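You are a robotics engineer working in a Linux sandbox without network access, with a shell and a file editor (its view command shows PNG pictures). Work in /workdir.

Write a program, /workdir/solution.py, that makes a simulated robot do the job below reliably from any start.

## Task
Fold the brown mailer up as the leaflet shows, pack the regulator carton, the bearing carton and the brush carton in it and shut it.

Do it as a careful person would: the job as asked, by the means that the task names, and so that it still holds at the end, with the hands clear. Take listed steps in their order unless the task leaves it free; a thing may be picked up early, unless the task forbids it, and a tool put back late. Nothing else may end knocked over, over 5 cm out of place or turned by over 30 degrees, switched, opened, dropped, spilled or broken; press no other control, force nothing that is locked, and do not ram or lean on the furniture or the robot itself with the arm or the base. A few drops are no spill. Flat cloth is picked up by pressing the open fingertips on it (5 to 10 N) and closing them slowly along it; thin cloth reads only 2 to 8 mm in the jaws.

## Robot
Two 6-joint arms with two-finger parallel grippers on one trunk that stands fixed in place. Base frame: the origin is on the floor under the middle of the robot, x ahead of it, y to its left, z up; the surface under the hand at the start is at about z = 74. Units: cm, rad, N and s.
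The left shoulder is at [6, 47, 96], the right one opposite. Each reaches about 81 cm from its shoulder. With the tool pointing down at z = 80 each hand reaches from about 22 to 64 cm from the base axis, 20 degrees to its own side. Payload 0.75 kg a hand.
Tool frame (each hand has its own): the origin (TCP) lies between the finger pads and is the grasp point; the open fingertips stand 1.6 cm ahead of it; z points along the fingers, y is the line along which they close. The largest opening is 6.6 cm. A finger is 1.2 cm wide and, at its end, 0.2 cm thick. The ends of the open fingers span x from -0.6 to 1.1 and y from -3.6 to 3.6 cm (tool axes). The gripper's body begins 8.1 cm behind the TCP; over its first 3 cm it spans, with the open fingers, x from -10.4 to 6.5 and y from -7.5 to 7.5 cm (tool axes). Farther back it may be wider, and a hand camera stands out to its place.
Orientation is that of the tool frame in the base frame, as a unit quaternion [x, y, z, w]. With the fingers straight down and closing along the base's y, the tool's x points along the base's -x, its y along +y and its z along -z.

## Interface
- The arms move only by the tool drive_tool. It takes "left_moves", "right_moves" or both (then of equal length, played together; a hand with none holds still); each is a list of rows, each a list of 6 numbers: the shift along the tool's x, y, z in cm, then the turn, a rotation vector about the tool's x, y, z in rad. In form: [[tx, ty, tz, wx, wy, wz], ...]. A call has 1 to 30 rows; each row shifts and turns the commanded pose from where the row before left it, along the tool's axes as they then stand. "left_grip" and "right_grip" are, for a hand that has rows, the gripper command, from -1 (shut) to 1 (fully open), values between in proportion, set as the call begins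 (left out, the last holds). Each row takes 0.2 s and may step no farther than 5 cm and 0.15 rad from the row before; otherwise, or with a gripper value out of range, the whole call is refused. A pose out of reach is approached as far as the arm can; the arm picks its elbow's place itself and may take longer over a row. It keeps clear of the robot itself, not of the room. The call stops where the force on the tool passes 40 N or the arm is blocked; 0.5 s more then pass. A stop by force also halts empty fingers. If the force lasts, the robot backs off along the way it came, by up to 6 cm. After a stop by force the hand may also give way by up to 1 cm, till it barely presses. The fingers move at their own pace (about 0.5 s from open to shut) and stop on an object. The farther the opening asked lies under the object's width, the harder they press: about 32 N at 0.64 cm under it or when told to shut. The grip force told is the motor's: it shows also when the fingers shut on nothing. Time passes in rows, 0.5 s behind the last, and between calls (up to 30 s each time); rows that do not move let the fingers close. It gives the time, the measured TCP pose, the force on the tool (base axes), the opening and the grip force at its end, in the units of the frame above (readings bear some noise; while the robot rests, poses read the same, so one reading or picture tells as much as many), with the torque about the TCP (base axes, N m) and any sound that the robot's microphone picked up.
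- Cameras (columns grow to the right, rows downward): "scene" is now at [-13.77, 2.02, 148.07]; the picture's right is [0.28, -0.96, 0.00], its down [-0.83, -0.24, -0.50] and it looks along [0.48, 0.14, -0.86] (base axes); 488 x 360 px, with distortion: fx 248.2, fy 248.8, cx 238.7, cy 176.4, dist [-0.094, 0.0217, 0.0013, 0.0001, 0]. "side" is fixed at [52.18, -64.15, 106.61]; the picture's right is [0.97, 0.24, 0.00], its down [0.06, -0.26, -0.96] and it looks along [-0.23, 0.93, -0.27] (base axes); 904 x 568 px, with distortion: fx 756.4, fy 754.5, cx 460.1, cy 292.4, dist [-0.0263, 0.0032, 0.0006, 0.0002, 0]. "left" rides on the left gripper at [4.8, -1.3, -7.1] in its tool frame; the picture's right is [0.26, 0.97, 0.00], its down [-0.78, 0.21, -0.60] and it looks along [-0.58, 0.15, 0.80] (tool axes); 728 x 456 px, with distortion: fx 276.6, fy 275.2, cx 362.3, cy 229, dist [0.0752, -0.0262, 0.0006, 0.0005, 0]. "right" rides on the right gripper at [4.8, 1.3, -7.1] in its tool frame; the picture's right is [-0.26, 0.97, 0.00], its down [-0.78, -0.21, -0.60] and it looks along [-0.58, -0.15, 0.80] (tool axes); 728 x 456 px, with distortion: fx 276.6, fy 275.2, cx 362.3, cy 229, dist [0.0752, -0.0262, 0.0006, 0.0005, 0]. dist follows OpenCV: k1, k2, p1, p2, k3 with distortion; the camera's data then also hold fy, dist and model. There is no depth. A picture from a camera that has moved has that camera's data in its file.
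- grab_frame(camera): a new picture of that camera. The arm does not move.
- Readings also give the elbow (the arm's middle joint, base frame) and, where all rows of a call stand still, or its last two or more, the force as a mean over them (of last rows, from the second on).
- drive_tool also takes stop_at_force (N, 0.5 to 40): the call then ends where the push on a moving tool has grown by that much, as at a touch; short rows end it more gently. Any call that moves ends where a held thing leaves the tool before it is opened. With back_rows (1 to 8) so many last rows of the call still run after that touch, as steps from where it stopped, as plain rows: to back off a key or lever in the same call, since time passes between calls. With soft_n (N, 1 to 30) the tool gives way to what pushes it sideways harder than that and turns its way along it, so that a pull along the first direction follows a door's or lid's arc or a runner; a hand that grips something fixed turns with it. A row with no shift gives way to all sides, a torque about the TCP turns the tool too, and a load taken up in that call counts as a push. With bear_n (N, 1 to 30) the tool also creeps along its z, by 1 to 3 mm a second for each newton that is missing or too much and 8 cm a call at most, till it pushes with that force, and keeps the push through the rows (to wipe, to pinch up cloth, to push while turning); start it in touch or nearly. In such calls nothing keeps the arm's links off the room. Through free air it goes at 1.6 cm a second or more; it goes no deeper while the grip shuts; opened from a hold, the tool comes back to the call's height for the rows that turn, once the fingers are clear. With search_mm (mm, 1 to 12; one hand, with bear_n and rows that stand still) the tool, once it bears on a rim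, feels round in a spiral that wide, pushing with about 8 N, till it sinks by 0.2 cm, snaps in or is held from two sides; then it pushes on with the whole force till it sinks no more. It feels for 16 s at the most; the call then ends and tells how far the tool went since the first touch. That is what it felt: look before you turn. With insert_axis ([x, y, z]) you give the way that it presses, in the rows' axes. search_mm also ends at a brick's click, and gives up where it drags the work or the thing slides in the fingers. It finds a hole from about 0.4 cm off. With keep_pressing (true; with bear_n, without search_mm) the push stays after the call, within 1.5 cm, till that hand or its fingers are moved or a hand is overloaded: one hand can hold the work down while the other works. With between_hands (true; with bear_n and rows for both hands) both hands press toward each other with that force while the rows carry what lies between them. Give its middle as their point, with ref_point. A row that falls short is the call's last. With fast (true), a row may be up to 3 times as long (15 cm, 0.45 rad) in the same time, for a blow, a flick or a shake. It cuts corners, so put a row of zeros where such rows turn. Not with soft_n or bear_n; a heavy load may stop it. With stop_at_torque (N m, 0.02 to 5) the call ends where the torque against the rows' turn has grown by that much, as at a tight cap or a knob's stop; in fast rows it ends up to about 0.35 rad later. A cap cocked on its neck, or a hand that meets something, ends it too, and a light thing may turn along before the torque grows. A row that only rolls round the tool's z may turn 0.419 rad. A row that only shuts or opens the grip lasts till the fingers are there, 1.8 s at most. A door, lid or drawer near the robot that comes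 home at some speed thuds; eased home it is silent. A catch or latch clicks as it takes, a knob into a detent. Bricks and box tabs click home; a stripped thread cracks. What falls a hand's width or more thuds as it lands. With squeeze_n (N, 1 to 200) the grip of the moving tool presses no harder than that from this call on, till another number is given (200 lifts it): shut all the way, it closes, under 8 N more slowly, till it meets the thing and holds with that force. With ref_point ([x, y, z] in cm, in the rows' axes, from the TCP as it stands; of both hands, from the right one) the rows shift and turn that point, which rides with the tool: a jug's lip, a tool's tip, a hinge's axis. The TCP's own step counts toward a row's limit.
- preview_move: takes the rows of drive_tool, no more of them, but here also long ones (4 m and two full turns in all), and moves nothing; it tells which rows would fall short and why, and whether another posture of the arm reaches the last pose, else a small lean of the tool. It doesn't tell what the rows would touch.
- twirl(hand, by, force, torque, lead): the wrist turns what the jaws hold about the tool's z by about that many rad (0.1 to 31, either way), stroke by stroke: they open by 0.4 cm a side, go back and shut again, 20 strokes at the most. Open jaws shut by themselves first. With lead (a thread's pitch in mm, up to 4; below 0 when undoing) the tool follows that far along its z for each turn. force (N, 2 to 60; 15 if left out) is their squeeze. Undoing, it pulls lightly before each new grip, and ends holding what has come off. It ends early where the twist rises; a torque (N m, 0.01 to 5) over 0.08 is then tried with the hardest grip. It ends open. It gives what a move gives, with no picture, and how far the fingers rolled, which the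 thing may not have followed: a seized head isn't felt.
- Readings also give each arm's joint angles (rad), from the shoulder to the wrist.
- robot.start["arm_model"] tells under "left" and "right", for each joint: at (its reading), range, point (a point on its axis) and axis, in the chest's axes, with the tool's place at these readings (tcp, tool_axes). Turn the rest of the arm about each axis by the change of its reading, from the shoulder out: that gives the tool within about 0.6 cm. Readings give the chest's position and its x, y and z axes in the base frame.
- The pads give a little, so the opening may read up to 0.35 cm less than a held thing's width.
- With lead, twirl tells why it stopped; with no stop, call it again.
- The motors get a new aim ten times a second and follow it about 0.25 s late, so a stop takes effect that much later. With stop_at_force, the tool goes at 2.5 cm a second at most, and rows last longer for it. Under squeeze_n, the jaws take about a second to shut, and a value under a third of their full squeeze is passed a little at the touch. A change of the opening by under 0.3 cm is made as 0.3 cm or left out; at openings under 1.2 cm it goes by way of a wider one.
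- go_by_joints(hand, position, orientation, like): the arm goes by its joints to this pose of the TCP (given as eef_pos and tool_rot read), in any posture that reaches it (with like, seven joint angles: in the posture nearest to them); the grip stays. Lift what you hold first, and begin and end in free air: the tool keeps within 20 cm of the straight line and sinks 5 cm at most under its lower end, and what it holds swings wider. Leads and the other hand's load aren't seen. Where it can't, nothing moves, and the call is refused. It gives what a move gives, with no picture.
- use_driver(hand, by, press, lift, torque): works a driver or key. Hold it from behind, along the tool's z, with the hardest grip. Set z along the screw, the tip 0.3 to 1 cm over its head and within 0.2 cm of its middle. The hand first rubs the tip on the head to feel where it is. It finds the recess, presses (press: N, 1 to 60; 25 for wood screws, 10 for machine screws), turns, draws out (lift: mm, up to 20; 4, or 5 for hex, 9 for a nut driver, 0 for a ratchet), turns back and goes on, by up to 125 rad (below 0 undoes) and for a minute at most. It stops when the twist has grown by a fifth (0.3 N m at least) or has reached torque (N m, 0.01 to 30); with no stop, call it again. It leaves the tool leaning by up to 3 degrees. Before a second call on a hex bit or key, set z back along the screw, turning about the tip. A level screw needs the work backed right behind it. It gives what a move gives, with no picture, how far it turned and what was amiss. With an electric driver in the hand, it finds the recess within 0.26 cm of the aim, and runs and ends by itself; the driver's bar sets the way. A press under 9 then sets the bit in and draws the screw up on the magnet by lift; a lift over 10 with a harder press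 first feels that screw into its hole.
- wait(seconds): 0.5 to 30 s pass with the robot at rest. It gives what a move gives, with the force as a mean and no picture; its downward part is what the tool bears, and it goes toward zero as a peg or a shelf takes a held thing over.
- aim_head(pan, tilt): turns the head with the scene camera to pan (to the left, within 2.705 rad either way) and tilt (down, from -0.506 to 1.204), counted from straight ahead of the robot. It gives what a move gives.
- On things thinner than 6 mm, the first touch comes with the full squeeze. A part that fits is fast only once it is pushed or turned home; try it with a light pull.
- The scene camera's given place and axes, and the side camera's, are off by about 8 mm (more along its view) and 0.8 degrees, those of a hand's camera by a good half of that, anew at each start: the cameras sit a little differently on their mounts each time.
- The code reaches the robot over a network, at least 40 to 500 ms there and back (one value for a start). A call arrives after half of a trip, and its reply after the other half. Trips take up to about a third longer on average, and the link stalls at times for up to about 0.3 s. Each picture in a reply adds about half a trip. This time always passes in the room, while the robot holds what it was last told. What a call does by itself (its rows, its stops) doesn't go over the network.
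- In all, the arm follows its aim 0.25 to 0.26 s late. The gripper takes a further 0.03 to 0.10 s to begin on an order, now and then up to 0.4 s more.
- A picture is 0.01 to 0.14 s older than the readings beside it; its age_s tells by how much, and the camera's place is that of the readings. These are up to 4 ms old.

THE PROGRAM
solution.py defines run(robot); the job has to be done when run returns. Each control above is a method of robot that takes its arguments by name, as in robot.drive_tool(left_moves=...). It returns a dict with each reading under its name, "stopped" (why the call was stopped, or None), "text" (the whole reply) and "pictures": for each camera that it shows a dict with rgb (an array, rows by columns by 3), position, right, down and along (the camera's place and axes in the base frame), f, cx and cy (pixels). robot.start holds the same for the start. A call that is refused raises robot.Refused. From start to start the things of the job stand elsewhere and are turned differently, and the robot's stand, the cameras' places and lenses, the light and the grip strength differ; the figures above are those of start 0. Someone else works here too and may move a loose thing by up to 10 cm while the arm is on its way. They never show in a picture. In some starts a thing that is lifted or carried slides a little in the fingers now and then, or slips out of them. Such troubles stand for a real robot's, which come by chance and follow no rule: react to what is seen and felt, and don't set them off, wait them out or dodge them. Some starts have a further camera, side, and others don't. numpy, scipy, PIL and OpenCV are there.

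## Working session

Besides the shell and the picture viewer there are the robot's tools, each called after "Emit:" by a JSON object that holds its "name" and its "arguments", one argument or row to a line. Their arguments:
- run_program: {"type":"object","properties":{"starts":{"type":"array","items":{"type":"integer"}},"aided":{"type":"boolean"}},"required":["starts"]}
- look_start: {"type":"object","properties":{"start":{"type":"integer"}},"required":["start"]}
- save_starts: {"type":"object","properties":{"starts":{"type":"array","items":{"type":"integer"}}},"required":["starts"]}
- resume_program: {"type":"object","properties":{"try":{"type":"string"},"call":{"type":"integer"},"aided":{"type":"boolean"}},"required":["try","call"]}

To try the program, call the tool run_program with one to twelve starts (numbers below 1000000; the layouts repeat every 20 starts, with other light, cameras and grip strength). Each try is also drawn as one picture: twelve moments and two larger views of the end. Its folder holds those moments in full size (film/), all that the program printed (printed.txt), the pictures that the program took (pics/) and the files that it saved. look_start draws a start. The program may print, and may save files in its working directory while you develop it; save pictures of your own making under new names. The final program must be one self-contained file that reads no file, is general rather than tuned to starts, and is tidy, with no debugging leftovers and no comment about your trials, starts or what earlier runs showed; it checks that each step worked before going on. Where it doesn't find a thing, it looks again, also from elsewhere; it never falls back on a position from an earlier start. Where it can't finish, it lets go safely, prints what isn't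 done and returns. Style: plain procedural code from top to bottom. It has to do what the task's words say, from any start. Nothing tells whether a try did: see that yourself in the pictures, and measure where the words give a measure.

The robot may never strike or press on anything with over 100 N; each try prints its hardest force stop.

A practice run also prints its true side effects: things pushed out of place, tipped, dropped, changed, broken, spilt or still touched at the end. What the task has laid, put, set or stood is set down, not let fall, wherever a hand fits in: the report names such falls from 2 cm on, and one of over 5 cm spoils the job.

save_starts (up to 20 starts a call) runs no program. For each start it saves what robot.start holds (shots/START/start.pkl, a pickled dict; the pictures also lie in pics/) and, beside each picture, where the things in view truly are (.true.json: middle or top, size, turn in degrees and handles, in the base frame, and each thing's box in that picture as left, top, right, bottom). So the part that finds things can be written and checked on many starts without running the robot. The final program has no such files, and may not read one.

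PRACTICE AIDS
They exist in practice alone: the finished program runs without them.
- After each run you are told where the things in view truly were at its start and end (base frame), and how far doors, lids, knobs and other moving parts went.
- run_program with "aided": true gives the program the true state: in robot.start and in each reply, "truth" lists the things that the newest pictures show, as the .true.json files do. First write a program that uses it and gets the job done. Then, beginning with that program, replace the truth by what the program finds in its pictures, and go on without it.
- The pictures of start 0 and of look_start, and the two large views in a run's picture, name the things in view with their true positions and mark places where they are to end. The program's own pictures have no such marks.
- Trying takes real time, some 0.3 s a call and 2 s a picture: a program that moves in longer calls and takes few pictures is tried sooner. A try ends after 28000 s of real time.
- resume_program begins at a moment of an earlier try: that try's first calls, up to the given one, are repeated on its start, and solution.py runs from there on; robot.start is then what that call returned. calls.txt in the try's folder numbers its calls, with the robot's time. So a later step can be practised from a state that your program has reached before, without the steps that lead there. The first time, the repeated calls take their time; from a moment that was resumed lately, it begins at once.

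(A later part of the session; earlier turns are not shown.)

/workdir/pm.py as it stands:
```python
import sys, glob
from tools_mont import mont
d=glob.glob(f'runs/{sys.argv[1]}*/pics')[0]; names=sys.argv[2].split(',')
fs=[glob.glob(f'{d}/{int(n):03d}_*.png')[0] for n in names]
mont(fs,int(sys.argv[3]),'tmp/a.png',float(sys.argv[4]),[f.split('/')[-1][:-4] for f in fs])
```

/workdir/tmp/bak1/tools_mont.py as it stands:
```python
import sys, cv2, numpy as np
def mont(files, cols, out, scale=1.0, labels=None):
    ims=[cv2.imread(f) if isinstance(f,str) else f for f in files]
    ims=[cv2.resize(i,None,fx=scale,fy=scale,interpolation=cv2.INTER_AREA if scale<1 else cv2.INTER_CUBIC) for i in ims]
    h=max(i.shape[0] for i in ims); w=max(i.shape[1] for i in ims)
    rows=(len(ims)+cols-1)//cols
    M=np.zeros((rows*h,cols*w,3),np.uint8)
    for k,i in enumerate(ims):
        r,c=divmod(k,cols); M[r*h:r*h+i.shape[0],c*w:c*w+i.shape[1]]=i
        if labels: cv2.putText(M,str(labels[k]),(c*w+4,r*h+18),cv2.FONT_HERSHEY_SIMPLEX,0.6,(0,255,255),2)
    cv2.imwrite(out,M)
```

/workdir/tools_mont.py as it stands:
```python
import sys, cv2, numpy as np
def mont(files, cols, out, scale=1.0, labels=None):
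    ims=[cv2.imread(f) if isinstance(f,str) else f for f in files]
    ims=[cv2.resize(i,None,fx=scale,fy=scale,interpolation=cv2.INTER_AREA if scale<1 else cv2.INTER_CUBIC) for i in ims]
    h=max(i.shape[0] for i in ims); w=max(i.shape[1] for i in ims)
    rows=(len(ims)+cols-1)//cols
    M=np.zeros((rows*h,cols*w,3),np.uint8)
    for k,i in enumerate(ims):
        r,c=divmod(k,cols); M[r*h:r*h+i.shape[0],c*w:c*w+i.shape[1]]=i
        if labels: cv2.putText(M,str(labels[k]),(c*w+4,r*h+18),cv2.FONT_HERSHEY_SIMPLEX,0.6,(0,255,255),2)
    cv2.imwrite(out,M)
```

```bash
cd /workdir && sed -n 17,29p mailer.py; sed -n 146,450p mailer.py
```

```text
S = {}  # What is known about the robot and the bench; begin() lists the entries.


class Stuck(Exception):
    """A step cannot be done."""


# ---------------------------------------------------------------- vectors

U, V, UP = np.eye(3)




# ---------------------------------------------------------------- moving the arms

def read_pose(h):
    return vec(*S['reading'][h + '_eef_pos']), Rotation.from_quat(S['reading'][h + '_tool_rot']).as_matrix()


def width(h):
    return S['reading'][h + '_grip_width']


def pinches_card(h):
    return 0.05 < width(h) < 0.6


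def joints(h):
    """The true joint angles: the readings and the offsets that the cameras have shown."""
    q = vec(*S['reading'][h + '_joint angles'])[[0, 1, 3, 4, 5, 6]]
    p = tcp_at(h, q)[0]
    return q + np.linalg.pinv(jacobian(h, q, p), 0.05) @ (read_pose(h)[0] - p) + S['offset'][h]


def tip(h):
    return tip_at(h, joints(h))


def aim(h):
    return (*tip_at(h, S['aim'][h]), S['push'][h])


def force_of(pose):
    return pose[2] if len(pose) > 2 else np.zeros(3)


def between(a, b, share):
    R = a[1] @ Rotation.from_rotvec(rotation_between(a[1], b[1]) * share).as_matrix()
    return a[0] + (b[0] - a[0]) * share, R, force_of(a) + (force_of(b) - force_of(a)) * share


def lifted(pose, up, back=0):
    return pose[0] + UP * up - pose[1][:, 2] * back, pose[1]


def take_stock(h):
    """Go on from where the hand is, as the robot does after a stop."""
    S['aim'][h], S['command'][h] = joints(h), read_pose(h)
    S['lead'][h], S['push'][h] = np.zeros(6), np.zeros(3)


def fill_in(h, path, step):
    """One pose for each row along a path."""
    poses = [aim(h)]
    for goal in path:
        start = poses[-1]
        shift = np.linalg.norm(goal[0] - start[0]) / step
        load = np.linalg.norm((force_of(goal) - force_of(start)) * (1, 1, 0.5)) / 7
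        twist = np.linalg.norm(rotation_between(start[1], goal[1])) / 0.105
        count = int(np.ceil(max(1, shift + load, twist)))
        poses += [between(start, goal, (i + 1) / count) for i in range(count)]
    return poses[1:]


def plan_rows(h, poses):
    """(joints, lead, command, force) for now and for each row that leads through these poses.

    The command runs ahead of the joints' friction and bends their springs by the force wanted.
    """
    plan = [(S['aim'][h], S['lead'][h], S['command'][h], S['push'][h])]
    for pose in poses:
        before, lead, last, _ = plan[-1]
        q = solve(h, pose, before)
        lead = np.clip(lead + 4 * (q - before), -SLACK, SLACK)
        flex = jacobian(h, q, pose[0]).T @ pose[2] / 100 / STIFFNESS
        command = tcp_at(h, q + lead + flex - S['offset'][h])
        count = 1 + int(max(np.linalg.norm(command[0] - last[0]) / 4.9,
                            np.linalg.norm(rotation_between(last[1], command[1])) / 0.147))
        plan += [(q, lead, between(last, command, (i + 1) / count)[:2], pose[2]) for i in range(count)]
    return plan


def drive(h, commands, options):
    """Send one call through these commanded poses, and tell why it ended early, if it did."""
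    rows = [np.r_[a[1].T @ (b[0] - a[0]), rotation_between(a[1], b[1])].round(5).tolist()
            for a, b in zip(commands, commands[1:])]
    reply = S['robot'].drive_tool(**{h + '_moves': rows}, **options)
    S['reading'] = reply
    S['clicks'] += reply['text'].count('click')
    return reply['text'] if reply['stopped'] or 'short by' in reply['text'] else None


def move(h, path, jaws=None, step=3.0, free=False, **options):
    """Move along a list of poses, by step cm a row, and tell whether the hand got through.

    jaws is the opening to take. A move that ends in free air also learns how far the arm sags.
    """
    plan = plan_rows(h, fill_in(h, path, step))
    if jaws is not None:
        options[h + '_grip'] = min(1.0, 2 * jaws / OPEN - 1)
    for first in range(0, len(plan) - 1, 30):
        part = plan[first:first + 31]
        try:
            stop = drive(h, [row[2] for row in part], options)
        except S['robot'].Refused:
            return False
        if stop:
            take_stock(h)
            row = re.search(r'in row (\d+).*held thing left', stop)
            if row:
                rest = [(*tip_at(h, q), force) for q, _, _, force in plan[first + int(row[1]):]]
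                return move(h, rest, jaws, step, free, **options)
            if 'force on the tool' in stop and S['push'][OTHER[h]].any():
                hold = aim(OTHER[h])
                take_stock(OTHER[h])
                move(OTHER[h], [hold], step=0.5)
            return False
        S['aim'][h], S['lead'][h], S['command'][h], S['push'][h] = part[-1]
    if free:
        S['command'][h] = between(S['command'][h], tcp_at(h, joints(h) - S['offset'][h] + S['lead'][h]), 0.7)[:2]
    return True


def swing(h, a, b, stride=0.11):
    """The poses on the straight way from one set of joint angles to another."""
    return [tip_at(h, q) for q in np.linspace(a, b, 2 + int(abs(b - a).max() / stride))[1:]]


def goto(h, pose, jaws=None):
    move(h, swing(h, S['aim'][h], solve(h, pose)) + [pose[:2]], jaws, step=4.0, free=True)


def descend(h, pose, heights, jaws=None):
    for height in heights:
        move(h, [lifted(pose, height)], jaws, step=1.0, free=True)


def track(h, path, step=0.8):
    """Follow a path pose by pose, and make up for how far the hand lags."""
    extra = np.zeros(3)
    for p, R, _ in path:
        move(h, [(p + extra, R)], step=step)
        extra = extra + 0.8 * (p - tip(h)[0])
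        extra *= 2 / max(2, np.linalg.norm(extra))


def press(h, force):
    """Press with a force from where the fingers are."""
    S['aim'][h], S['lead'][h] = joints(h), np.zeros(6)
    move(h, [(*tip(h), force)])


def lift_off(h, height):
    move(h, [tip(h), lifted(tip(h), height)], free=True)


def pinch(h, pose, rows=5):
    move(h, [pose] * rows, SHUT)
    return pinches_card(h)


# ---------------------------------------------------------------- the tool's attitudes

def tool(h, yaw, tilt, roll=0):
    """Fingers tilted from the vertical so that they point in from the hand's own side of the mailer."""
    s = SIDE[h]
    z = -vec(s * cos(yaw) * sin(tilt), sin(yaw) * sin(tilt), cos(tilt))
    x = vec(s * sin(yaw), -cos(yaw), 0)
    return np.column_stack([x, np.cross(z, x), z]) @ rz(np.radians(-s * roll))


def leaning(out, tilt, mount, aside=0):
    """Fingers that close along out and lean toward it, the gripper's bulky side toward mount."""
    z = -(out * sin(tilt) + UP * cos(tilt))
    x = np.cross(UP, out)
    x = -x * np.sign(x @ mount)
    return turn(np.cross(UP, -x), aside) @ np.column_stack([x, np.cross(z, x), z])


def pointing(back, mount):
    """Fingers that point away from back, the gripper's bulky side toward mount."""
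    z = -unit(back)
    x = -unit(mount - z * (mount @ z))
    return np.column_stack([x, np.cross(z, x), z])


def across(R, out):
    """The direction from the finger that lies toward out to the other one."""
    return -R[:, 1] * np.sign(R[:, 1] @ out)


def swung(pose, hinge, axis, a):
    M = turn(axis, a)
    return hinge + M @ (pose[0] - hinge), M @ pose[1]


# ---------------------------------------------------------------- the mailer and the cartons

CARTONS = {'regulator': (8.5, 5.2, 2.0), 'bearing': (4.6, 4.6, 1.7), 'brush': (6.2, 3.6, 1.6)}
MID_CARD = 0.15
WALL_V, TUCK_V = 5.65, 23.51  # the hinges of the front and back walls, and of the tuck flap


def draw_blank():
    """Each panel's parent, a point of its hinge, the way from there into it, and its outline."""
    def whole(half):
        return half + [(-u, v) for u, v in half[::-1]]

    panels = {
        'base': (None, (0, 0), (0, 1), whole([(8.82, -5.65), (8.82, 5.65)])),
        'front': ('base', (0, -5.65), (0, -1),
                  whole([(8.5, -5.65), (8.5, -12.55), (1.05, -12.55), (0.7, -11.8), (0.1, -11.5)])),
        'back': ('base', (0, 5.65), (0, 1), whole([(8.5, 5.65), (8.5, 12.55)])),
        'lid': ('back', (0, 12.55), (0, 1), whole([(7.7, 12.55), (7.7, 23.51)])),
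        'tuck': ('lid', (0, 23.51), (0, 1),
                 whole([(7.26, 23.51), (7.26, 27.4), (7.08, 28.3), (6.6, 29.05), (5.9, 29.55), (5.0, 29.72)]))}
    ear = [(8.5, 5.83), (13.8, 5.83), (13.8, 10.73), (11.35, 12.13), (8.5, 12.3)]
    wing = [(7.7, 12.7), (9.62, 13.23), (11.24, 14.37), (12.63, 15.88), (13.72, 17.49), (13.71, 20.69), (7.7, 22.8)]
    for h, s in SIDE.items():
        for name, parent, outline in (
                ('front_ear', 'front', [(u, -v) for u, v in ear]), ('back_ear', 'back', ear), ('wing', 'lid', wing),
                ('outer', 'base', [(8.82, -5.78), (15.72, -5.78), (15.72, 5.78), (8.82, 5.78)]),
                ('top', h + '_outer', [(15.72, -5.45), (16.4, -5.45), (16.4, 5.45), (15.72, 5.45)]),
                ('inner', h + '_top', [(16.4, -5.4), (23.18, -5.1), (23.18, 5.1), (16.4, 5.4)])):
            panels[f'{h}_{name}'] = parent, (s * outline[0][0], 0), (s, 0), [(s * u, v) for u, v in outline]
    return panels


def trace_rim(outline):
    """Points along an outline, the way that it runs there, and which of them are off the corners."""
    corner = vec(*outline)
    side = np.roll(corner, -1, 0) - corner
    sense = np.sign((corner[:, 0] * side[:, 1] - corner[:, 1] * side[:, 0]).sum())
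    rows = vec(*[(*(p + d * t), MID_CARD, *(d / n * sense), 0, min(t, 1 - t) * n > 0.25)
                 for p, d, n in zip(corner, side, np.linalg.norm(side, axis=1))
                 for t in np.arange(0, 1, 1 / np.ceil(n / 0.5))])
    return rows[:, :3], rows[:, 3:6], rows[:, 6] > 0


PANELS = draw_blank()
RIMS = {name: trace_rim(panel[3]) for name, panel in PANELS.items()}
LID_PANELS = ('back', 'lid', 'tuck', 'left_wing', 'right_wing', 'left_back_ear', 'right_back_ear')


def side_angles(h, outer, top, inner):
    return {h + '_outer': outer, h + '_top': top, h + '_inner': inner}


def locked_side(h):
    return {**side_angles(h, 90, 90, 90), h + '_front_ear': 90, h + '_back_ear': 90, 'front': 90}


TRAY = {**locked_side('left'), **locked_side('right'), 'back': 90}


def folded(name, angles):
    """The rotation and shift that take a panel from the flat blank to where these folds put it."""
    parent, hinge, out, _ = PANELS[name]
    if parent is None:
        return np.eye(3), np.zeros(3)
    R0, t0 = folded(parent, angles)
    hinge = vec(*hinge, MID_CARD)
    R = turn(vec(out[1], -out[0], 0), angles.get(name, 0))
    return R0 @ R, R0 @ (hinge - R @ hinge) + t0


def placed(name, place, angles):
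    R, t = folded(name, angles)
    return rz(place[2]) @ R, rz(place[2]) @ t + vec(*place[:2], TABLE)


def rim_points(name, place, angles):
    R, t = placed(name, place, angles)
    return RIMS[name][0] @ R.T + t


def at(p, R, force=(0, 0, 0)):
    """A pose that is given in the mailer's frame."""
    B = rz(S['place'][2])
    return vec(*S['place'][:2], TABLE) + B @ p, B @ R, B @ force


def local_pose(h):
    (p, R), B = tip(h), rz(S['place'][2])
    return (p - vec(*S['place'][:2], TABLE)) @ B, B.T @ R


def local_tip(h):
    return local_pose(h)[0]


def cuboid(kind, spot):
    corners = vec(*product((-0.5, 0.5), (-0.5, 0.5), (0, 1))) * CARTONS[kind]
    return corners @ rz(spot[2]).T + vec(*spot[:2], TABLE)


# ---------------------------------------------------------------- reading pictures

# The estimate has 33 numbers: the mailer's place, then each camera's errors. These are the offsets of
# the arm's six joints (for a hand's camera), and the shift and turn of the camera on its mount.
ERRORS_OF = {'left': slice(3, 15), 'right': slice(15, 27), 'scene': slice(27, 33)}
HAND_SPREAD = [0.015, 0.02, 0.02, 0.04, 0.04, 0.05] + [0.35] * 3 + [0.009] * 3
FIRST_SPREAD = vec(3, 3, 0.1, *HAND_SPREAD * 2, *[0.9] * 3, *[0.015] * 3)
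GRID = np.stack([*np.meshgrid(np.arange(-5, 95, 0.5), np.arange(-65, 85, 0.5), indexing='ij'),
                 np.full((200, 300), TABLE)], -1)
```

```bash
cd /workdir && sed -n 450,672p mailer.py; sed -n 836,890p mailer.py; sed -n 1400,1425p mailer.py; sed -n 2068,2140p mailer.py
```

```text
def colours(rgb):
    """Sort the pixels by their colour against the bench's, and give a map for finding card edges."""
    f = cv2.GaussianBlur(rgb.astype(np.float32), (0, 0), 0.7) + 4
    red, yellow, light = np.log(f[..., 0] / f[..., 1]), np.log(f[..., 1] / f[..., 2]), f[..., 1]
    green = (abs(red - yellow + 0.38) < 0.11) & (abs(red + yellow + 0.08) < 0.3) & (light > 70)
    red0, yellow0, light0 = [np.median(c[green]) if green.sum() > 300 else usual
                             for c, usual in ((red, -0.23), (yellow, 0.15), (light, 130))]
    red, yellow, lit = red - red0, yellow - yellow0, light > 0.36 * light0
    neutral = (red > 0.08) & (red < 0.3) & (yellow < 0.02) & (yellow > -0.3)
    return {'edge': f[..., 0] - np.exp(red0 + 0.185) * light,
            'bench': lit & (abs(red) < 0.12) & (abs(yellow) < 0.11),
            'card': lit & (red > 0.27) & (red < 0.6) & (yellow > 0.02) & (yellow < 0.36),
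            'paper': neutral & (light > 1.25 * light0),
            'label': neutral & (light > 0.8 * light0),  # it may lie in the gripper's shadow
            'regulator': (yellow < -0.3) & (red < 0.1) & (f[..., 2] > 0.45 * light0),
            'bearing': lit & (yellow > 0.42) & (red > 0.1),
            'brush': (light > 0.3 * light0) & (red < -0.14) & (yellow > -0.02)}


def shoot(camera):
    picture = S['robot'].grab_frame(camera=camera)['pictures'][camera]
    q = joints(camera) - S['offset'][camera] if camera in SIDE else None
    return {**picture, **colours(picture['rgb']), 'camera': camera, 'q': q}


def lens(pic, errors=None):
    """A function that takes points to the picture's pixels, and the camera's true position."""
    camera = pic['camera']
    errors = S['estimate'][ERRORS_OF[camera]] if errors is None else errors
    eye = pic['position']
    mount = axes = np.column_stack([pic['right'], pic['down'], pic['along']])
    if camera in SIDE:
        (p0, R0), (p, mount) = tcp_at(camera, pic['q']), tcp_at(camera, pic['q'] + errors[:6])
        eye, axes = p + mount @ R0.T @ (eye - p0), mount @ R0.T @ axes
    eye, axes = eye + mount @ errors[-6:-3], Rotation.from_rotvec(mount @ errors[-3:]).as_matrix() @ axes
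    k1, k2, p1, p2, k3 = pic['dist']

    def project(points):
        seen = (points - eye) @ axes
        depth = np.maximum(seen[..., 2], 0.5)
        x, y = seen[..., 0] / depth, seen[..., 1] / depth
        r = np.minimum(x * x + y * y, 2.9)
        gain, within = 1 + r * (k1 + r * (k2 + r * k3)), r < 2.9
        column = x * gain + within * (2 * p1 * x * y + p2 * (r + 2 * x * x))
        row = y * gain + within * (p1 * (r + 2 * y * y) + 2 * p2 * x * y)
        return np.stack([pic['f'] * column + pic['cx'], pic['fy'] * row + pic['cy']], -1)

    return project, eye


def sample(image, pixels, outside=0.0):
    return map_coordinates(image.astype(np.float32), [pixels[..., 1], pixels[..., 0]], order=1, cval=outside)


def plan_view(pic, image, height=0):
    """A picture's content on the grid of the bench."""
    return sample(image, lens(pic)[0](GRID + height * UP))


def cell_of(points):
    return (points[..., 1::-1] - GRID[0, 0, 1::-1]) * 2


def value_at(points, chart):
    return sample(chart, cell_of(points))


def disc(cells):
    return cv2.getStructuringElement(cv2.MORPH_ELLIPSE, (cells, cells))


def silhouette(project, place, angles, shape):
    mask = np.zeros(shape, np.uint8)
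    for name in PANELS:
        cv2.fillPoly(mask, [(project(rim_points(name, place, angles)) * 4).round().astype(np.int32)], 1, shift=2)
    return mask


def misfit(pic, project, place, angles):
    """The share of the mailer's expected silhouette that the picture contradicts."""
    mask = silhouette(project, place, angles, pic['card'].shape)
    margin = 8 if pic['camera'] in SIDE else 4
    narrow, wide = np.ones((margin + 1,) * 2), np.ones((6 * margin + 1,) * 2)
    inside, around = cv2.erode(mask, narrow) > 0, cv2.dilate(mask, wide) > cv2.dilate(mask, narrow)
    return (pic['bench'][inside].sum() + pic['card'][around].sum()) / (pic['card'][inside].sum() + 1)


def outline(project, eye, place, angles, shape, skip):
    """The points on the mailer's silhouette: their panels, places in the blank, pixels and normals."""
    parts = []
    for name, (points, along, use) in RIMS.items():
        R, t = placed(name, place, angles)
        out, to_eye = np.cross(along, UP), (eye - t) @ R - points
        points = points + np.outer(MID_CARD * np.sign(to_eye[:, 2]) * ((to_eye * out).sum(1) < 0), UP)
        pixels, ahead, beyond = [project((points + 0.1 * d) @ R.T + t) for d in (0, along, out)]
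        normals = (ahead - pixels)[:, ::-1] * (1, -1)
        normals /= np.linalg.norm(normals, axis=1)[:, None] + 1e-9
        normals *= np.sign(((beyond - pixels) * normals).sum(1))[:, None]
        if name not in skip:
            parts.append((np.full(use.sum(), name), points[use], pixels[use], normals[use]))
    names, points, pixels, normals = [np.concatenate(column) for column in zip(*parts)]
    mask = silhouette(project, place, angles, shape)
    free = ((sample(mask, pixels + 3 * normals, 1) < 0.3) & (sample(mask, pixels + 6 * normals, 1) < 0.3)
            & (sample(mask, pixels - 3 * normals) > 0.7))
    return names[free], points[free], pixels[free], normals[free]


def find_edges(pic, pixels, normals, reach):
    """Where card meets bench along each normal: whether it does, and how many pixels off."""
    offsets = np.arange(-reach - 3, reach + 3.1, 0.5)
    lines = pixels[:, None] + normals[:, None] * offsets[:, None]
    offsets, level = offsets[6:-6], sample(pic['edge'], lines)
    fitting = (sample(pic['card'], lines) > 0.5)[:, :-12] & (sample(pic['bench'], lines) > 0.5)[:, 12:]
    drop = level[:, 4:-8] - level[:, 8:-4]
    i, j = np.arange(len(drop)), (drop * fitting * (1 - 0.4 * abs(offsets) / reach)).argmax(1)
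    good = fitting[i, j] & (drop[i, j] > 5) & (j > 0) & (j < len(offsets) - 1)
    j = np.clip(j, 1, len(offsets) - 2)
    bend = np.minimum(drop[i, j - 1] - 2 * drop[i, j] + drop[i, j + 1], -1e-3)
    return good, offsets[j] + np.clip(0.25 * (drop[i, j - 1] - drop[i, j + 1]) / bend, -1, 1)


def locate(pic, loose, learn, skip):
    """Fit the mailer to a picture, as one step of a Kalman filter, and tell whether it fits.

    loose names the folds to be measured, each with its uncertainty. With learn, the errors of the
    camera and its arm are kept as well.
    """
    on_hand = pic['camera'] in SIDE
    own = np.arange(33)[ERRORS_OF[pic['camera']]]
    start = np.r_[S['place'], S['estimate'][3:], np.zeros(6), [S['angles'][name] for name in loose]]
    wobble = [0.05] * 3 + [0.003 if on_hand else 0.0003] * 3
    prior = np.diag(np.r_[np.zeros(33), wobble, list(loose.values())] ** 2)
    prior[:33, :33] = S['covariance']
    trust = np.linalg.inv(prior)

    def model(x):
        errors = x[own]
        errors[-6:] += x[33:39]
        return *lens(pic, errors), x[:3], {**S['angles'], **dict(zip(loose, x[39:]))}

    def pixels_of(x, names, points):
        project, _, place, angles = model(x)
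        world = np.zeros_like(points)
        for name in set(names):
            R, t = placed(name, place, angles)
            world[names == name] = points[names == name] @ R.T + t
        return project(world)

    x = start.copy()
    for reach in (36, 28, 20, 12, 8, 5, 3, 3) if on_hand else (8, 6, 4, 3, 2, 2):
        rim = outline(*model(x), pic['card'].shape, skip)
        good, miss = find_edges(pic, *rim[2:], reach)
        if good.sum() < 12:
            return False
        names, points, pixels, normals, miss = [column[good] for column in (*rim, miss)]
        slopes = np.zeros((len(points), len(x)))
        for i in (0, 1, 2, *own, *range(33, len(x))):
            slopes[:, i] = ((pixels_of(x + 1e-4 * np.eye(len(x))[i], names, points) - pixels) * normals).sum(1) / 1e-4
        change, scale = np.zeros(len(x)), max(0.8, reach / 5)
        for leeway in (3, 2, 1, 1, 1, 1):
            weights = 0.3 / scale ** 2 / (1 + ((miss - slopes @ change) / (scale * leeway)) ** 2)
            information = slopes.T @ (slopes * weights[:, None]) + trust
            change = np.linalg.solve(information, slopes.T @ (weights * miss) + trust @ (start - x))
        x += change
    project, _, place, angles = model(x)
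    if (abs(miss - slopes @ change) < 1.5).sum() < 20 or misfit(pic, project, place, angles) > 0.12:
        return False
    covariance = np.linalg.inv(information)
    S['place'] = place
    for name, spread in zip(loose, np.sqrt(np.diag(covariance))[39:]):
        if spread < loose[name] / 3:
            S['angles'][name] = angles[name]
    if learn:
        S['estimate'], S['covariance'] = x[:33], covariance[:33, :33]
        for h in SIDE:
            S['aim'][h] = S['aim'][h] + x[ERRORS_OF[h]][:6] - S['offset'][h]
            S['offset'][h] = x[ERRORS_OF[h]][:6]
    else:
        S['covariance'][:3, :3] = covariance[:3, :3]
    return True


def reconsider(pic, doubts):
    """Take over any of these other states of the folds that suits the picture clearly better."""
    project, before = lens(pic)[0], S['angles']

    def agreement(angles):
        inside = silhouette(project, S['place'], angles, pic['card'].shape) > 0
        return pic['card'][inside].sum() - pic['bench'][inside].sum()

    for doubt in doubts:
        if agreement({**S['angles'], **doubt}) > 1.012 * agreement(S['angles']):
            S['angles'] = {**S['angles'], **doubt}
    return S['angles'] is not before


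def unsure(shift, yaw):
    """Allow for the mailer having moved."""
    S['covariance'][:3] = 0
    S['covariance'][:, :3] = 0
    S['covariance'][:3, :3] = np.diag(vec(shift, shift, yaw) ** 2)


def find_mailer(pic, span):
    """The score and place of the best match of the mailer, turned by up to span from where it was."""
    view = cv2.copyMakeBorder(plan_view(pic, pic['card']) - plan_view(pic, pic['bench']), *[80] * 4,
                              cv2.BORDER_CONSTANT)
    eye, best = lens(pic)[1], (0, None)

    def project(points):
        on_bench = eye + (points - eye) * (TABLE - eye[2]) / (points[:, 2:] - eye[2])
        return cell_of(on_bench) - cell_of(S['place']) + 80

    for yaw in S['place'][2] + np.radians(np.arange(-span, span, 3)):
        shape = silhouette(project, vec(*S['place'][:2], yaw), S['angles'], (161, 161))
        pattern = (2.0 * shape - cv2.dilate(shape, np.ones((9, 9)))).astype(np.float32)
        score = cv2.matchTemplate(view, pattern, cv2.TM_CCORR) / shape.sum()
        cell = np.unravel_index(score.argmax(), score.shape)
        if score[cell] > best[0]:
            best = score[cell], vec(*GRID[cell][:2], yaw)
    return best


def sight(camera, loose=None, doubts=(), learn=False, skip=()):
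    """Take a picture and find the mailer in it, close to where it is thought to be."""
    pic = shoot(camera)
    found = locate(pic, loose or {}, learn, skip)
    return locate(pic, loose or {}, learn, skip) if reconsider(pic, doubts) else found


def search(loose=None, doubts=(), span=45, learn=False):
    """Find the mailer wherever it lies with the head's camera, turning the head if need be."""
    pan, tilt = S['robot'].start['head pan, tilt']
    for shift in (0, 0.4, -0.4):
        if shift:
            S['robot'].aim_head(pan=pan + shift, tilt=tilt)
        pic = shoot('scene')
        score, place = find_mailer(pic, span)
        if score > 0.25:
            S['place'] = place
            unsure(1, 0.06)
            reconsider(pic, doubts)
            locate(pic, loose or {}, learn, ())
            return pic
    raise Stuck('the mailer is not to be seen')


def watch_pose(h):
    return at(vec(SIDE[h] * 21, -2.5, 15), tool(h, 0, 28, 90))


def glance(h, loose=None, doubts=(), pose=None):
    """Measure the mailer with a hand's camera from beside it. If it is not there, search and look again."""
    for attempt in (1, 2, 3):
        goto(h, at(*pose) if pose else watch_pose(h), OPEN)
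        unsure(0.6, 0.04)
        if sight(h, {name: spread * attempt for name, spread in (loose or {}).items()}, doubts, learn=True):
            break
        before = S['place']
        pic = search(loose, doubts)
        if attempt == 1 and is_at(before):
            S['place'] = before
    else:
        if misfit(pic, lens(pic)[0], S['place'], S['angles']) > 0.15:
            raise Stuck('the mailer does not look as it should')
    S['place_for'][h] = S['place']


def is_at(place):
    return np.linalg.norm((S['place'] - place) * (1, 1, 15)) < 2


def inland(u, v, place):
    """How far a point of the mailer would lie inside the bench's edge."""
    return value_at((rz(place[2]) @ vec(u, v, 0) + place)[None], S['inland'])[0]



# ---------------------------------------------------------------- bringing the blank into place

def hold_down(h, u, v, R, force=32):
    move(h, [at(vec(u, v, 3), R), at(vec(u, v, 1.2), R)], SHUT, free=True)
    move(h, [at(vec(u, v, 0.5), R, -8 * UP)], step=0.4)
    press(h, -force * UP)


def steady(h):
    """Hold the flat blank down at the best of the points that the hand reaches."""
    points = [(14, -3), (14, 3), (6, -3), (6, 3), (0, -3), (3, -10), (-2, -10)]
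    ways = product(points, (15, 25, 32, 38, 44), (0, 20, -20, 40, -40), (90, 60, 120, 30, 0))
    for (u, v), tilt, aside, roll in sorted(ways, key=lambda way: 12 * points.index(way[0]) + way[1] + abs(way[2]) / 4):
        p = at(vec(u, v, 0.3), np.eye(3))[0]
        away = turn(UP, aside) @ unit((p - shoulder(h)) * (1, 1, 0))
        R = pointing(UP * cos(tilt) - away * sin(tilt), away) @ rz(np.radians(roll))
        if (reaches(h, (p, R), 2.5) and headroom((p, R)) > 0.8
                and value_at(p + 2 * vec(U, -U, V, -V), S['heights']).max() < 1):
            goto(h, lifted((p, R), 8.7), SHUT)
            hold_down(h, u, v, rz(S['place'][2]).T @ R, 28)
            return
    raise Stuck('there is no place to hold the blank down')



# ---------------------------------------------------------------- the job

def begin(robot):
    S.clear()
    S.update(
        robot=robot, reading=robot.start,
        clicks=0,  # the clicks heard
        carrier=None,  # the hand that carries a carton
        offset={h: np.zeros(6) for h in SIDE},  # true joint angles less those read
        aim={}, lead={}, command={}, push={},  # for each hand, the last row of plan_rows()
        estimate=np.zeros(33), covariance=np.diag(FIRST_SPREAD ** 2),  # see ERRORS_OF
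        place=vec(0, 0, -np.pi / 2), angles=dict.fromkeys(PANELS, 0),  # the mailer and its folds
        place_for={},  # the mailer's place as each hand last saw it
        cartons={},  # the places of the cartons that are not packed yet
        inland=None, things=None, heights=np.zeros(GRID.shape[:2]),  # charts; heights has the cartons too
        folding=FOLDING, packing=PACKING)
    for h in SIDE:
        take_stock(h)


def let_go():
    """Set down a carton that is still in a hand, open both hands and lift them clear."""
    for h in SIDE:
        try:
            if S['carrier'] == h:
                move(h, [lifted(tip(h), TABLE + 0.6 - tip(h)[0][2])], step=0.5, stop_at_force=8)
            move(h, [tip(h)] * 3, min(OPEN, width(h) + 2), squeeze_n=200)
            lift_off(h, np.clip(TABLE + 12 - tip(h)[0][2], 3, 12))
        except Stuck as trouble:
            print(f'The {h} hand is not clear: {trouble}.')


STEPS = (
    ('find the mailer', survey),
    ('move the cartons out of its way', clear_bench),
    ('take the blank by its tuck flap', fetch_blank),
    ('bring it to the folding place', place_blank),
    ('pry up its side and front panels', pry_panels),
    ('fold the back wall up', fold_back),
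    ('fold the front wall up', fold_front),
    ('fold the left ears in', fold_left_ears),
    ('fold the right ears in', fold_right_ears),
    ('roll and lock the right wall', fold_right_side),
    ('roll and lock the left wall', fold_left_side),
    ('bring the tray to the packing place', place_tray),
    ('pack the regulator carton', lambda: pack('regulator')),
    ('pack the bearing carton', lambda: pack('bearing')),
    ('pack the brush carton', lambda: pack('brush')),
    ('fold the tuck flap', crease_tuck),
    ('fold the wings', fold_wings),
    ('shut the lid', shut_lid))


def run(robot):
    begin(robot)
    for number, (_, step) in enumerate(STEPS):
        try:
            step()
        except Exception as trouble:
            let_go()
            print(f'Stopped, because {trouble}. Not done:', '; '.join(what for what, _ in STEPS[number:]) + '.')
            return
    print('The mailer is folded, packed and shut.')
```

```bash
cd /workdir && cat tmp/wrapper.py; cat sm.sh; sed -n 1528,1556p mailer.py; sed -n 150,200p runs/089_start219/calls.txt | tr '\n' ';'
```

```text
import sys
sys.path.insert(0, '/workdir')
import devrun
def run(robot):
    devrun.run(robot)
#!/bin/bash
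for d in runs/$1*; do echo "== $d"; grep -nE 'MARK|FAILED|REJECTED|CHANGED|LOST|STOP|REFUSED|in tray' $d/log.txt | sed -E 's/(MARK [0-9]+) [^|]*\|/\1/' | awk '/MARK/{n=$2; if (n<18) {m=m" "n":"$4; next}} {print substr($0,1,230)} END{print "marks" m}'; done; date
        search(loose, doubts)
    drag(S['folding'], room_all_round)


def room_all_round():
    """Whether the blank lies at the folding place, with room for a gripper between it and the robot's beam."""
    off = S['place'] - S['folding']
    return np.linalg.norm(off * (1.5, 1, 20)) < 3 and S['place'][0] - 25 * abs(off[2]) > BEAM_X + 19


def hold_flat(h, u):
    """Hold the blank down by the side wall on the hand's own side."""
    glance(h, {'back': 6, 'lid': 3, 'tuck': 10})
    goto(h, at(vec(u + SIDE[h], 0, 8), tool(h, 10, 38)))
    hold_down(h, u, 0, tool(h, 10, 38))


def pry_panels():
    """Pry up the panels that are needed later, while all around them still lies flat.

    The right hand then goes on holding the blank down until the left ears are in.
    """
    hold_flat('left', -13)
    pry('right', 'right_inner')
    hold_flat('right', 14.8)
    lift_off('left', 8)
    pry('left', 'left_inner')
    pry('left', 'front')

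150 300.1 s drive_tool;151 301.5 s drive_tool;152 302.6 s drive_tool;153 303.4 s drive_tool;154 304.7 s drive_tool;155 305.8 s drive_tool;156 306.7 s drive_tool;157 307.6 s drive_tool;158 313.7 s drive_tool;159 316.8 s drive_tool;160 319.9 s drive_tool;161 326.6 s drive_tool;162 329.5 s drive_tool;163 329.6 s grab_frame;164 332.1 s drive_tool;165 333.9 s drive_tool;166 336.0 s drive_tool;167 340.7 s drive_tool;168 341.8 s drive_tool;169 342.9 s drive_tool;170 343.8 s drive_tool;171 344.6 s drive_tool;172 345.6 s drive_tool;173 346.5 s drive_tool;174 347.4 s drive_tool;175 348.2 s drive_tool;176 354.1 s drive_tool;177 355.8 s drive_tool;178 357.5 s drive_tool;179 357.7 s grab_frame;180 360.7 s drive_tool;181 367.4 s drive_tool;182 368.5 s drive_tool;183 370.6 s drive_tool;184 374.9 s drive_tool;185 375.7 s drive_tool;186 379.2 s drive_tool;187 381.5 s drive_tool;188 384.0 s drive_tool;189 385.4 s drive_tool;190 389.7 s drive_tool;191 391.0 s drive_tool;192 392.1 s drive_tool;193 393.0 s drive_tool;194 393.9 s drive_tool;195 394.8 s drive_tool;196 398.9 s drive_tool;197 405.6 s drive_tool;198 408.9 s drive_tool;199 409.2 s grab_frame;200 411.6 s drive_tool;
```

```bash
cd /workdir && python pm.py 089_start219 235,249,256,335 2 1.1
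```

```text
(no output)
```

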